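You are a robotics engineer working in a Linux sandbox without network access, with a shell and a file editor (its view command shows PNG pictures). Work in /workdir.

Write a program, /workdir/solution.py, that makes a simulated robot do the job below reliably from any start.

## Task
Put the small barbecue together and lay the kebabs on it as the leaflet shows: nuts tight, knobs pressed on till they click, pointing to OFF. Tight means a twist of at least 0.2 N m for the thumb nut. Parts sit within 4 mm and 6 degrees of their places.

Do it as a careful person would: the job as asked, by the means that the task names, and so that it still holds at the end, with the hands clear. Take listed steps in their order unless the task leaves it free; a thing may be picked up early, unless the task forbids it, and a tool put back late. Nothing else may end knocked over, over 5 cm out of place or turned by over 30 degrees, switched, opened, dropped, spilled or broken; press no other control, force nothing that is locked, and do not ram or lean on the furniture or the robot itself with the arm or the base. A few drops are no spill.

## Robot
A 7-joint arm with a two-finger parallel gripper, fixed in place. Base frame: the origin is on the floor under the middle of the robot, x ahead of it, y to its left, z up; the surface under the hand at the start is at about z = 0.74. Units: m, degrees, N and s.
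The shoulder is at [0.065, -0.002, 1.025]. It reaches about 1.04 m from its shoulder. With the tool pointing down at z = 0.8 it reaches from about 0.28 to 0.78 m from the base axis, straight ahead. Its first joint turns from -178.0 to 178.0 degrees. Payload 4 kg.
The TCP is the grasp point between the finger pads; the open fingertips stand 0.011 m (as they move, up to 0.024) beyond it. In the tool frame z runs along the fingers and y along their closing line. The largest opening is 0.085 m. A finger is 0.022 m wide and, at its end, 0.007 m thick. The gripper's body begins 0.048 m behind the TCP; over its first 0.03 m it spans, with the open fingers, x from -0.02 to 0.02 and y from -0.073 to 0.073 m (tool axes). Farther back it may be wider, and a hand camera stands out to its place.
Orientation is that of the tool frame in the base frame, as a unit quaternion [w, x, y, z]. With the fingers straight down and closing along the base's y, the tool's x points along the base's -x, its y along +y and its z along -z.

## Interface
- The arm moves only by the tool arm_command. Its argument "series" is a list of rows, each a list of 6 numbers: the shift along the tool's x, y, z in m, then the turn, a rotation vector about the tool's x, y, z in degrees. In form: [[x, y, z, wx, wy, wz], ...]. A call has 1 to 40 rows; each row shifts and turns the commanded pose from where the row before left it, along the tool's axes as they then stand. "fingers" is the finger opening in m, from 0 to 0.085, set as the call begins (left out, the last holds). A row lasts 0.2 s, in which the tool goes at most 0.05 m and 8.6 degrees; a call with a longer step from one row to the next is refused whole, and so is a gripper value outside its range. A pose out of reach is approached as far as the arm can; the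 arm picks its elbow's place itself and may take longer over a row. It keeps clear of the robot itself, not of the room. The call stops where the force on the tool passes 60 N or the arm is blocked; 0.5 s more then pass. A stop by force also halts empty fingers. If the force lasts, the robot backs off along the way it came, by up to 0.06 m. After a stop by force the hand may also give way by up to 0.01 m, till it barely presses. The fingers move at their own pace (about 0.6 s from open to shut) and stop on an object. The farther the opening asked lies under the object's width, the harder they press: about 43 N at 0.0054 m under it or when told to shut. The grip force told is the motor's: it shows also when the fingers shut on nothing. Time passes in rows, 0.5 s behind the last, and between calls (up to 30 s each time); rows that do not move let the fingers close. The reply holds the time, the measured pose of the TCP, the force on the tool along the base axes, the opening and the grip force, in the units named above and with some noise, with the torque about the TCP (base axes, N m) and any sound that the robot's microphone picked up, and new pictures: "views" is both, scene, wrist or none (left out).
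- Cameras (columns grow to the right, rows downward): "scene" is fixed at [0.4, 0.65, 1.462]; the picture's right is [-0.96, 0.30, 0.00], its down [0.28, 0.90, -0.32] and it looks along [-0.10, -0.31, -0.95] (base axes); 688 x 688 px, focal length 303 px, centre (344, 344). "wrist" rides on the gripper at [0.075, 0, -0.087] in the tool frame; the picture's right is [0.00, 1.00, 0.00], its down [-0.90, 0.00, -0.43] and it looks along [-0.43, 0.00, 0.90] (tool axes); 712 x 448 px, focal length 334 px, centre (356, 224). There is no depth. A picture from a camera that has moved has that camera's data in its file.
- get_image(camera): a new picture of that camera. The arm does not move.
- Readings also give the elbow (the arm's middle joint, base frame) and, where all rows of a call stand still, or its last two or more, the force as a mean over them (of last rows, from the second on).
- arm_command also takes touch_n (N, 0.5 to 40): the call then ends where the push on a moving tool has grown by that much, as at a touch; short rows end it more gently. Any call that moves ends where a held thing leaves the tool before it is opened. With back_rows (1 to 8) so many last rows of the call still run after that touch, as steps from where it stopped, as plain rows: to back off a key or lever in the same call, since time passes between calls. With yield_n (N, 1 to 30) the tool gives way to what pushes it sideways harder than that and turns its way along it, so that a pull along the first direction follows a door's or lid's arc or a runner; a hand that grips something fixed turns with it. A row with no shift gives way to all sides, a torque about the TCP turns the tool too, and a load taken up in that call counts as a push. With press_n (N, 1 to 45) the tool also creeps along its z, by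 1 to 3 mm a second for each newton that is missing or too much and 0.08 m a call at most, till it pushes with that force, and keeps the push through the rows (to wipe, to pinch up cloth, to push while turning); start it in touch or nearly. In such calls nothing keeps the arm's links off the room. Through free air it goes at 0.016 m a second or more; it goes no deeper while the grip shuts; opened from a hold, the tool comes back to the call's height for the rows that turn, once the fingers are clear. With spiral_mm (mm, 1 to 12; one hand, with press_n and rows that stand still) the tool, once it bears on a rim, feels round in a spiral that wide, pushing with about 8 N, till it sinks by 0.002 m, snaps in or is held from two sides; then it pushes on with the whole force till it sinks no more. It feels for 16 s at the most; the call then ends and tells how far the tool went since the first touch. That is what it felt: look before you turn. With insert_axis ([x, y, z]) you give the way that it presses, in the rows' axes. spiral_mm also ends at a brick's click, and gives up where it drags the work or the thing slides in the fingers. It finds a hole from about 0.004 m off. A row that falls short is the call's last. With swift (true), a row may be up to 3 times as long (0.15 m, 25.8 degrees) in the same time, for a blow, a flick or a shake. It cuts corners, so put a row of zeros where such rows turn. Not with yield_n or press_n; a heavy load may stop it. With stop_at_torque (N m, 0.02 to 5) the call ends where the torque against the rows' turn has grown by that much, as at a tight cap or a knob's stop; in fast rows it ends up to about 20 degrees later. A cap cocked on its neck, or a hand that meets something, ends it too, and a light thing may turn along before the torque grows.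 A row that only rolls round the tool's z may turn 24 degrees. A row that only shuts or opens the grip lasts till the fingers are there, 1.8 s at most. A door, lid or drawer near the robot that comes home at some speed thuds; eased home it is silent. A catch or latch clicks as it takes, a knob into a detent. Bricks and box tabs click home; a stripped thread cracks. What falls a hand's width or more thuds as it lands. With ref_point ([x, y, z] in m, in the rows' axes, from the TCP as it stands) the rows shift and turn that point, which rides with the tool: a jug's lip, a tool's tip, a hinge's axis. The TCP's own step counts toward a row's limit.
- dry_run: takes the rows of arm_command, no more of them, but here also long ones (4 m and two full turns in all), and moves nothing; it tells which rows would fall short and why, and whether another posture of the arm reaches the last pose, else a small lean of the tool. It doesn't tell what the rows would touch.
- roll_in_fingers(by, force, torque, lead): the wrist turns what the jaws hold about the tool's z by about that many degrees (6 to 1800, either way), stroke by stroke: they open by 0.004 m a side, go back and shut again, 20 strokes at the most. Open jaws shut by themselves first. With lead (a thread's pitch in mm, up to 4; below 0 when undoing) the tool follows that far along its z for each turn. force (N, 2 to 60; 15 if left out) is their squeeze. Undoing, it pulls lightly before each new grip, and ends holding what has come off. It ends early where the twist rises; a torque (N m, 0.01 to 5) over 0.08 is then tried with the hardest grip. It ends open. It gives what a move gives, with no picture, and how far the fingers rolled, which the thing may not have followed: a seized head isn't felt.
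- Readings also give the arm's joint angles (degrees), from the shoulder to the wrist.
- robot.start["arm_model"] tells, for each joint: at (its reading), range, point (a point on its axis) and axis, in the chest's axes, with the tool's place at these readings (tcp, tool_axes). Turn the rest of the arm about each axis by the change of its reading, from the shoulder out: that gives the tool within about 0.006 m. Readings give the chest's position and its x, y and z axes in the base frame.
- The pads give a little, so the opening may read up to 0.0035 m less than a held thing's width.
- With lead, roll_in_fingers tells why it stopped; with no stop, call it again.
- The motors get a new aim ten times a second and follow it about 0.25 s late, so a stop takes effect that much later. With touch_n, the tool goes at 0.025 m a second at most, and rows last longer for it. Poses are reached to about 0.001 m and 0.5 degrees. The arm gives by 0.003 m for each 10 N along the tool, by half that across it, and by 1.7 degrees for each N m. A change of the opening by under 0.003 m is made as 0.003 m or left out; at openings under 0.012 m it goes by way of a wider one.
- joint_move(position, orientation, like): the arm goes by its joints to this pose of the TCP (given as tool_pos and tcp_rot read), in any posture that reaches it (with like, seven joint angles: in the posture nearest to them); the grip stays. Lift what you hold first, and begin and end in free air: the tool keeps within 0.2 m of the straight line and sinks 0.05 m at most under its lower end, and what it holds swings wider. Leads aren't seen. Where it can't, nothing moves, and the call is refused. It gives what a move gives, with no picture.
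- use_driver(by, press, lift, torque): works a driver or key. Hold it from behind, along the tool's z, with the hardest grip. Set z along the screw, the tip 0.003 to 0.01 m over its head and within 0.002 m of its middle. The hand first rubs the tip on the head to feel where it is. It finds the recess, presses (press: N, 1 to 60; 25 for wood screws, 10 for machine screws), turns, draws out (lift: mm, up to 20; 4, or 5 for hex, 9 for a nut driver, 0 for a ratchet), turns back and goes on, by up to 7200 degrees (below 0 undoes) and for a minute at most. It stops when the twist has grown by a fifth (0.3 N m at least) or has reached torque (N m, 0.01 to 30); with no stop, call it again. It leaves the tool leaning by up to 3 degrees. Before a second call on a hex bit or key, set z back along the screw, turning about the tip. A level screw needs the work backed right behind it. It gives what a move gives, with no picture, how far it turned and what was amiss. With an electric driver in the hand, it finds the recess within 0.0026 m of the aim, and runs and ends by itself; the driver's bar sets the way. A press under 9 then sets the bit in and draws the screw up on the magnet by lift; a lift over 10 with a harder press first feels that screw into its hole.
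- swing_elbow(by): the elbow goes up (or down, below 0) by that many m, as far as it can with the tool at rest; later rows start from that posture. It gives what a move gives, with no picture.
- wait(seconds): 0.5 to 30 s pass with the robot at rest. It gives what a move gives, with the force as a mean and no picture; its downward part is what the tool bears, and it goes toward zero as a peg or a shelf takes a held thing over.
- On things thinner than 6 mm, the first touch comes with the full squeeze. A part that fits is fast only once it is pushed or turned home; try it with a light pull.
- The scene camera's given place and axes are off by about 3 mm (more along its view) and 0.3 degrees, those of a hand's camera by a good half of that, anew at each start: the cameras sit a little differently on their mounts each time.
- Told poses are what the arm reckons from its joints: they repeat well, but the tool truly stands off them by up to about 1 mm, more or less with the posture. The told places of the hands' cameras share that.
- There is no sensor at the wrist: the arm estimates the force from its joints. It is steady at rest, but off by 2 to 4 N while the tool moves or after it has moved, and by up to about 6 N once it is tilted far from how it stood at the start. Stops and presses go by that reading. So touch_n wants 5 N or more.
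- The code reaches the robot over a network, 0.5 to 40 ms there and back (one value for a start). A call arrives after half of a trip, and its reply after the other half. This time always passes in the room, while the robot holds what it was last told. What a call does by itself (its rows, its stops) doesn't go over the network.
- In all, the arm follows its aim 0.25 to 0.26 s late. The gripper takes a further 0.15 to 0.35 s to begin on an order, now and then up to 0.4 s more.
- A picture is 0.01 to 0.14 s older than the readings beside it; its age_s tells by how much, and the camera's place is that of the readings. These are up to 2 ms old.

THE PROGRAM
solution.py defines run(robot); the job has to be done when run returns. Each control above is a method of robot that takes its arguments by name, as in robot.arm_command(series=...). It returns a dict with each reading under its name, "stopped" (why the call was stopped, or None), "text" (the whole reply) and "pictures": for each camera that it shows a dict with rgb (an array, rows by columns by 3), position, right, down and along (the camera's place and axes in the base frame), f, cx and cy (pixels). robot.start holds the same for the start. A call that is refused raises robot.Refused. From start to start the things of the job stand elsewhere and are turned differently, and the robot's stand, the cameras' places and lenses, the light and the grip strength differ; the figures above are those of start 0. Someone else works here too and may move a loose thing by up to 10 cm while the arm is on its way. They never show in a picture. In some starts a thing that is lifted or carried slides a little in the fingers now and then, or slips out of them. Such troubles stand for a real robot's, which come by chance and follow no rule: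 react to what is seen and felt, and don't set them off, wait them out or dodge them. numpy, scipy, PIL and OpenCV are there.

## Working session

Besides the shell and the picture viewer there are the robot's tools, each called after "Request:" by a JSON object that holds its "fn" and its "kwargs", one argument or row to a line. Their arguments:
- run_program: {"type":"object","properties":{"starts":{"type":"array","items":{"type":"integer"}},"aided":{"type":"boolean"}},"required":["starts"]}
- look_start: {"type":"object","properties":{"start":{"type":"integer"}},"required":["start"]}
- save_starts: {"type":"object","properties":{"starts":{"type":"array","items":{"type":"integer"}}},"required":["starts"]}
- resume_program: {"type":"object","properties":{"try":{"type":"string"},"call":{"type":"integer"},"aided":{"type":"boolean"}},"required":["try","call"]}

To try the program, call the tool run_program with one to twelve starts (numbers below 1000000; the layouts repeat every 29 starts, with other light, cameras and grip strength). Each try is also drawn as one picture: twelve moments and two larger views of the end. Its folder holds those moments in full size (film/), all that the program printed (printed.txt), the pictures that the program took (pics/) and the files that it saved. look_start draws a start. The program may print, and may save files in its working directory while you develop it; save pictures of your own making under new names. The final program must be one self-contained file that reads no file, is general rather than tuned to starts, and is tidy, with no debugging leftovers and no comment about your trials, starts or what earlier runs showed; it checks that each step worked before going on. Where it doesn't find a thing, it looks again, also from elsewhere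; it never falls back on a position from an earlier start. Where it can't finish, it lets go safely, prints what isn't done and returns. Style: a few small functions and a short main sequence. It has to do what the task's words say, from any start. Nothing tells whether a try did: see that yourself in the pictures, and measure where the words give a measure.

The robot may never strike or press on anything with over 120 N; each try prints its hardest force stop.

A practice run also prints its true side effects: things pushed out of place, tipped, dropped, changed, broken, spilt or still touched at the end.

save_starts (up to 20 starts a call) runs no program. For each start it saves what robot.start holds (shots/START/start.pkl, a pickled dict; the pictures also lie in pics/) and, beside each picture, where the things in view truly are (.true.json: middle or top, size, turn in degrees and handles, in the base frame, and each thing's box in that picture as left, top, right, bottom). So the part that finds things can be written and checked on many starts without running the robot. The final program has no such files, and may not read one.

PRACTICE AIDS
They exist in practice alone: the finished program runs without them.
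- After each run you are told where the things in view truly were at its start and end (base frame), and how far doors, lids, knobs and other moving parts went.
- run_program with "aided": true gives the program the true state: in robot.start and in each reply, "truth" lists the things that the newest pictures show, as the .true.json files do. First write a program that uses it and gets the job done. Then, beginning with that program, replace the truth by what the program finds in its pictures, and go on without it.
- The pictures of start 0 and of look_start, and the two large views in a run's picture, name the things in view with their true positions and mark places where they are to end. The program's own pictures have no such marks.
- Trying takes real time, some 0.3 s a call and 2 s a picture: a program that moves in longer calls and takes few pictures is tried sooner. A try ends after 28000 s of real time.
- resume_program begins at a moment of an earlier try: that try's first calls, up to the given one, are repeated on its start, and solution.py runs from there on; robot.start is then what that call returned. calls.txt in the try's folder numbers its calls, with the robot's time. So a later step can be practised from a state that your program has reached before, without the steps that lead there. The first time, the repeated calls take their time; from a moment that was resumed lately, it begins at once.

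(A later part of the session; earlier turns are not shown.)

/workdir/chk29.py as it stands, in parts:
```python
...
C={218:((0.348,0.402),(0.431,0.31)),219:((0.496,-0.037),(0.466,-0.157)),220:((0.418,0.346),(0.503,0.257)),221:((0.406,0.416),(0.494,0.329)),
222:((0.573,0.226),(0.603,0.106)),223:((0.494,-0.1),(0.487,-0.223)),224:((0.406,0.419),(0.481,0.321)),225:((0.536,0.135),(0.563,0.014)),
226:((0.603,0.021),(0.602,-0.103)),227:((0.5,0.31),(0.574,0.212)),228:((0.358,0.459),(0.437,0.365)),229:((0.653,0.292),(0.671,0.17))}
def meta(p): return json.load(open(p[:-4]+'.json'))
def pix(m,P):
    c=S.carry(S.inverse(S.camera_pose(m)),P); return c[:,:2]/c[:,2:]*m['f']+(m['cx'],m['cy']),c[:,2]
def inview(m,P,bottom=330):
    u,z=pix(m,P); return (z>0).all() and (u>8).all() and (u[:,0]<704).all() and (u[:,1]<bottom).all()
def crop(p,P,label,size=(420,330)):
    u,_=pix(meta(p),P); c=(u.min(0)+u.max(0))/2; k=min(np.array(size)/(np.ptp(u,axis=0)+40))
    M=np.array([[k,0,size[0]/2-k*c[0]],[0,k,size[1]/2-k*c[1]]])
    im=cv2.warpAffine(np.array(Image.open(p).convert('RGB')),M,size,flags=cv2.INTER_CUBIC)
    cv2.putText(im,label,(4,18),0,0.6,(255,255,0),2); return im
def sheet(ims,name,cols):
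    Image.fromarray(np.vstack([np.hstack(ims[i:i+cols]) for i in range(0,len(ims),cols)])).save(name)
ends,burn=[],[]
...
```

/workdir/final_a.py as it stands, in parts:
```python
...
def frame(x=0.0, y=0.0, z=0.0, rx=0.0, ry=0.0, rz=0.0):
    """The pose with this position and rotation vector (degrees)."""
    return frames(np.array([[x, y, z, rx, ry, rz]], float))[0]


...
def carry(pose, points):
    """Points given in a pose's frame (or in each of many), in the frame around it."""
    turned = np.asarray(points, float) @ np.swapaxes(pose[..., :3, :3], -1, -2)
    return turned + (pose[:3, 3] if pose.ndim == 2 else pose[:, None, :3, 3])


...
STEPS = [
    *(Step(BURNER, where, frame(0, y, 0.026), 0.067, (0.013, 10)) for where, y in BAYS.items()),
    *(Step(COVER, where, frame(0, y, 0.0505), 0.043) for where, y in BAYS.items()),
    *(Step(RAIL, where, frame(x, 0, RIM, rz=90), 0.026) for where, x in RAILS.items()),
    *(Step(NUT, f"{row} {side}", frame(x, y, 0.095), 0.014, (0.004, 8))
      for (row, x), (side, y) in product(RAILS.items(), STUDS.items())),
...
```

View /workdir/v/ends29.png

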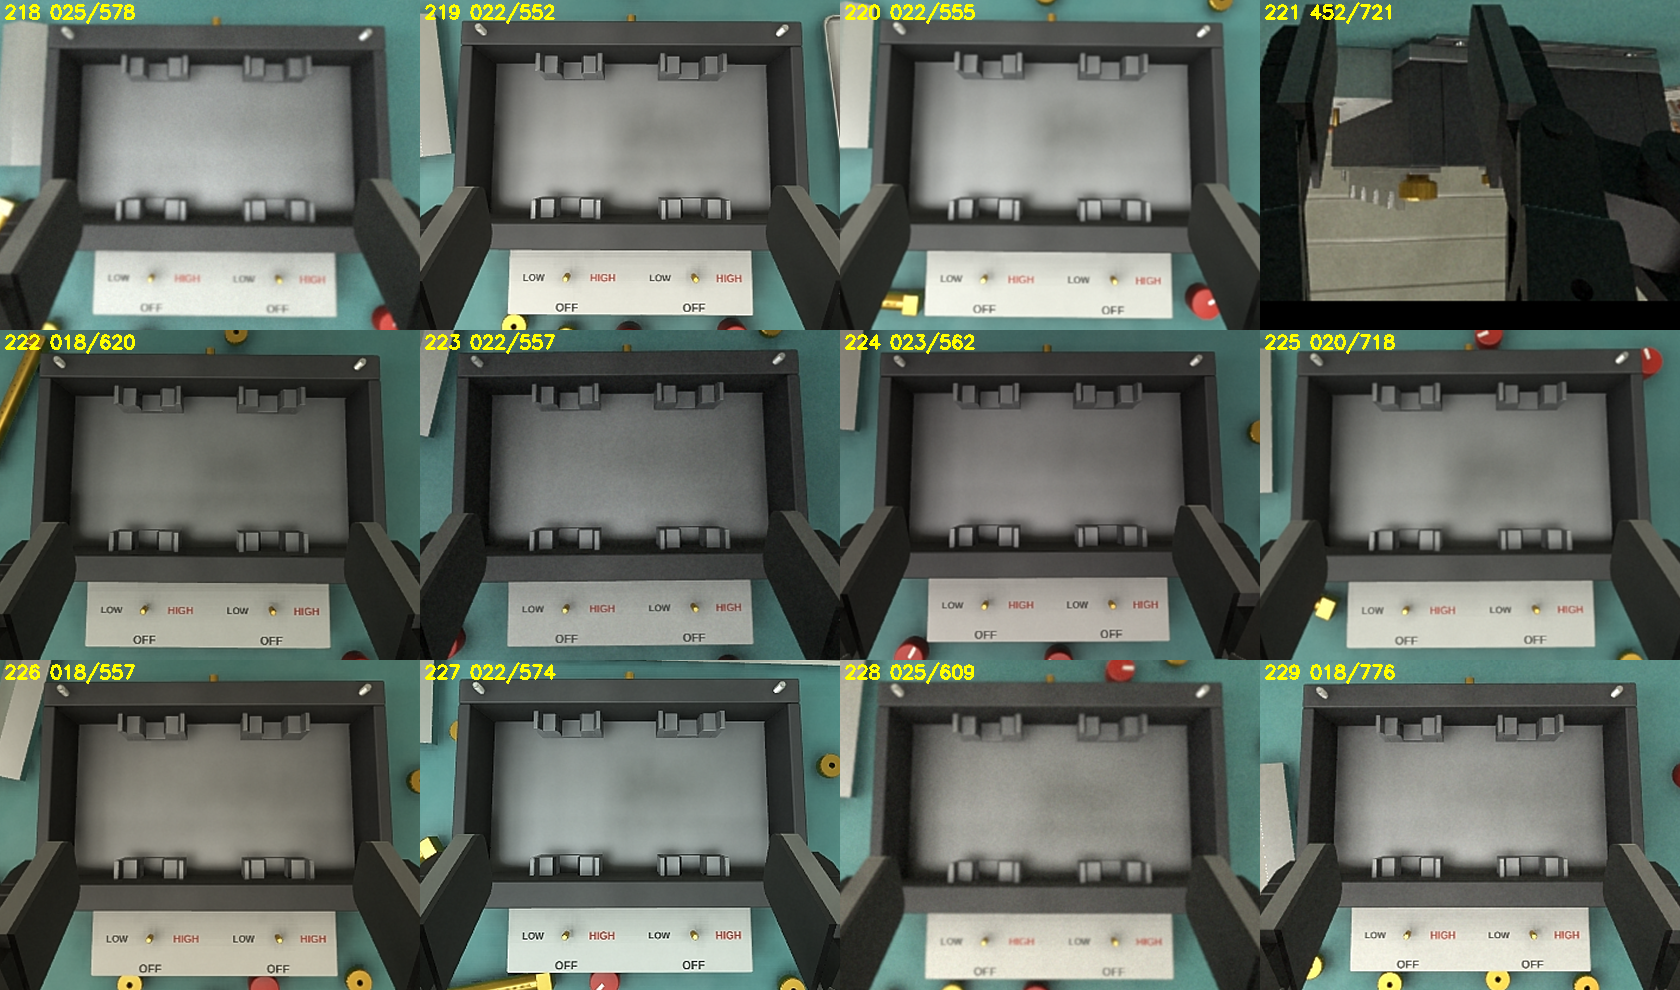

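View /workdir/v/burn29.png

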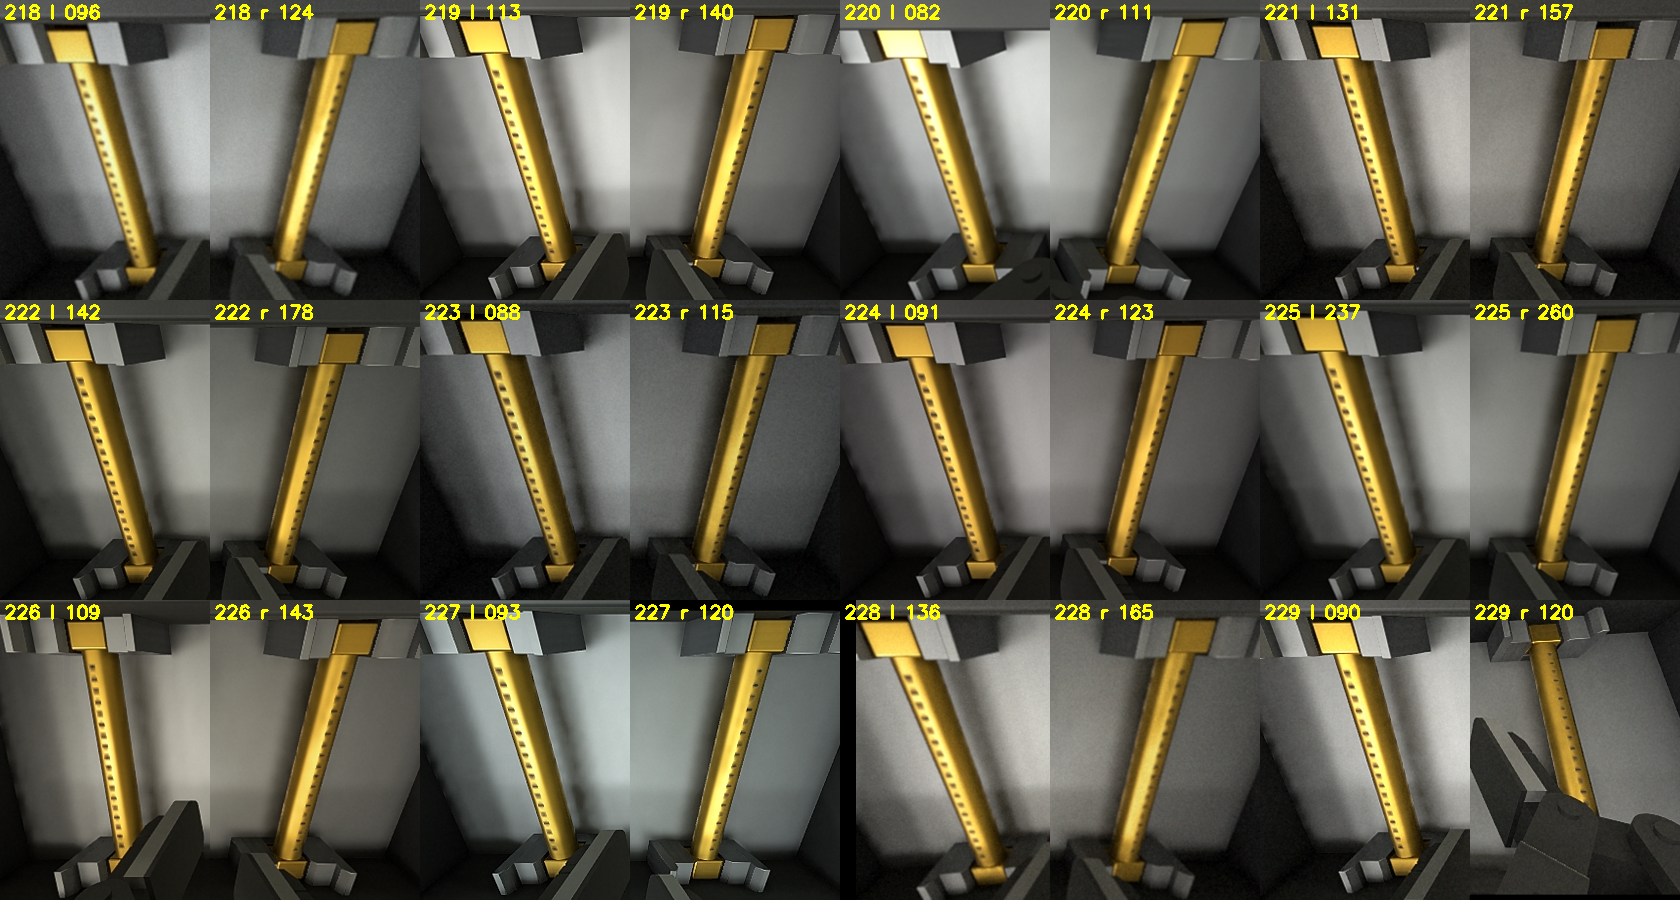

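```bash
cd /workdir && sed -n '1,/^ends,burn/p' chk29.py > chk29b.py && cat >> chk29b.py <<'E'
for s,(l,r) in C.items():
    l,r=np.array(l),np.array(r); B=S.frame(*(l+r)/2,0.74,rz=np.degrees(np.arctan2(*(l-r)[::-1]))-90)
    ps=sorted(glob.glob(f'runs/029_start{s}/pics/*_wrist.png'))
    for st in S.STEPS[6:12]:
        P=S.carry(B@st.seat,st.shape.corners-(0,0,.005))
        ok=[p for p in ps if inview(meta(p),P,260) and pix(meta(p),P)[1].max()<.3 and meta(p)['along'][2]<-.7]
        ends.append(crop(ok[-1],P,f"{s} {''.join(w[0] for w in st.where.split())} {os.path.basename(ok[-1])[:3]}",(135,135)))
sheet(ends,'v/ends29b.png',12)
E
python3 chk29b.py; cmp solution.py final_a.py && cmp solution.py runs/029_start229/solution.py && echo identical
```

```text
identical
```

View /workdir/v/ends29b.png

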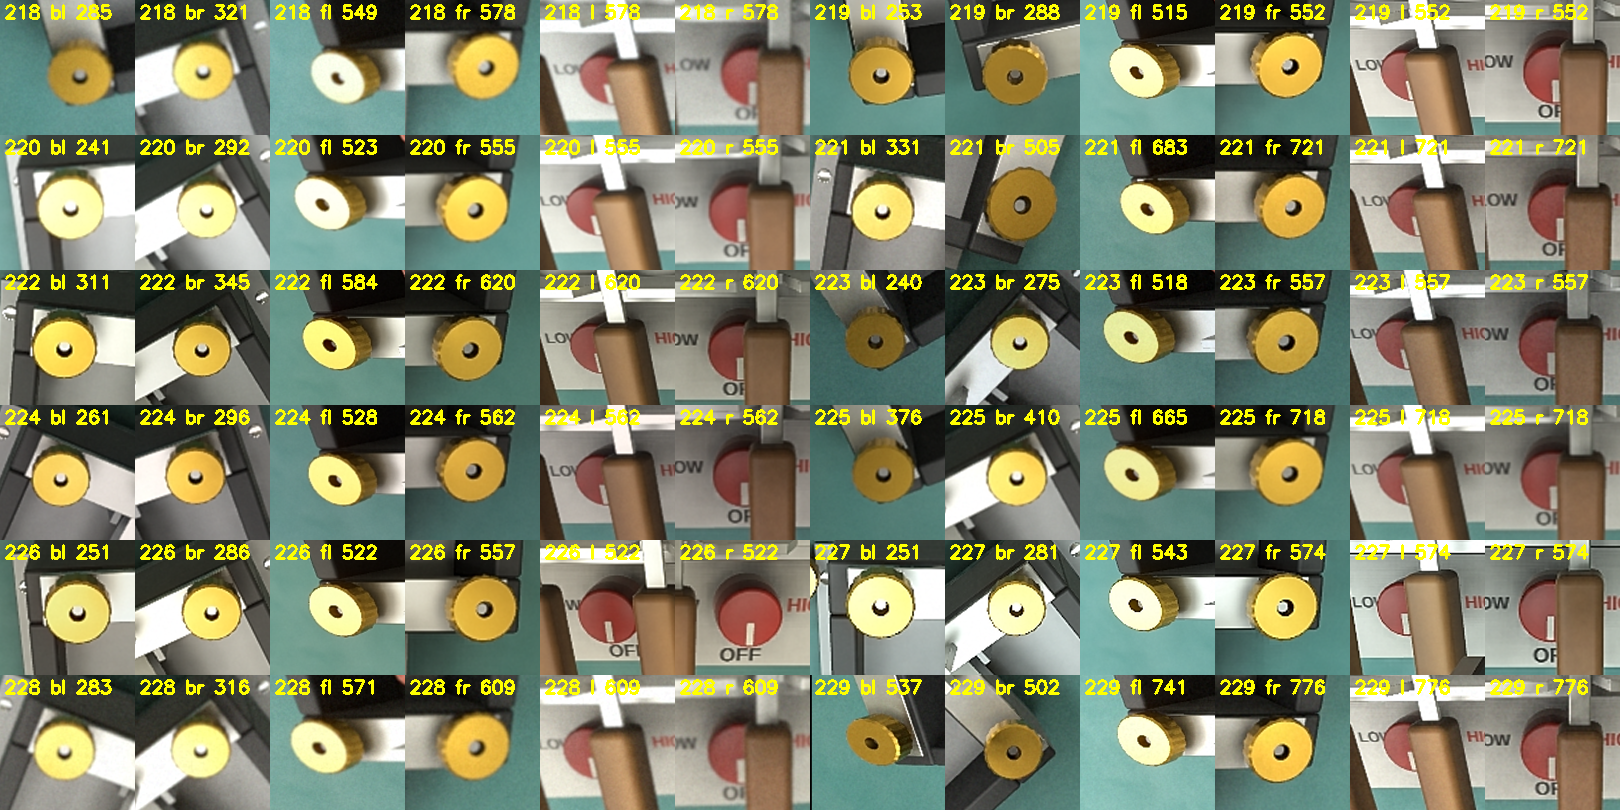

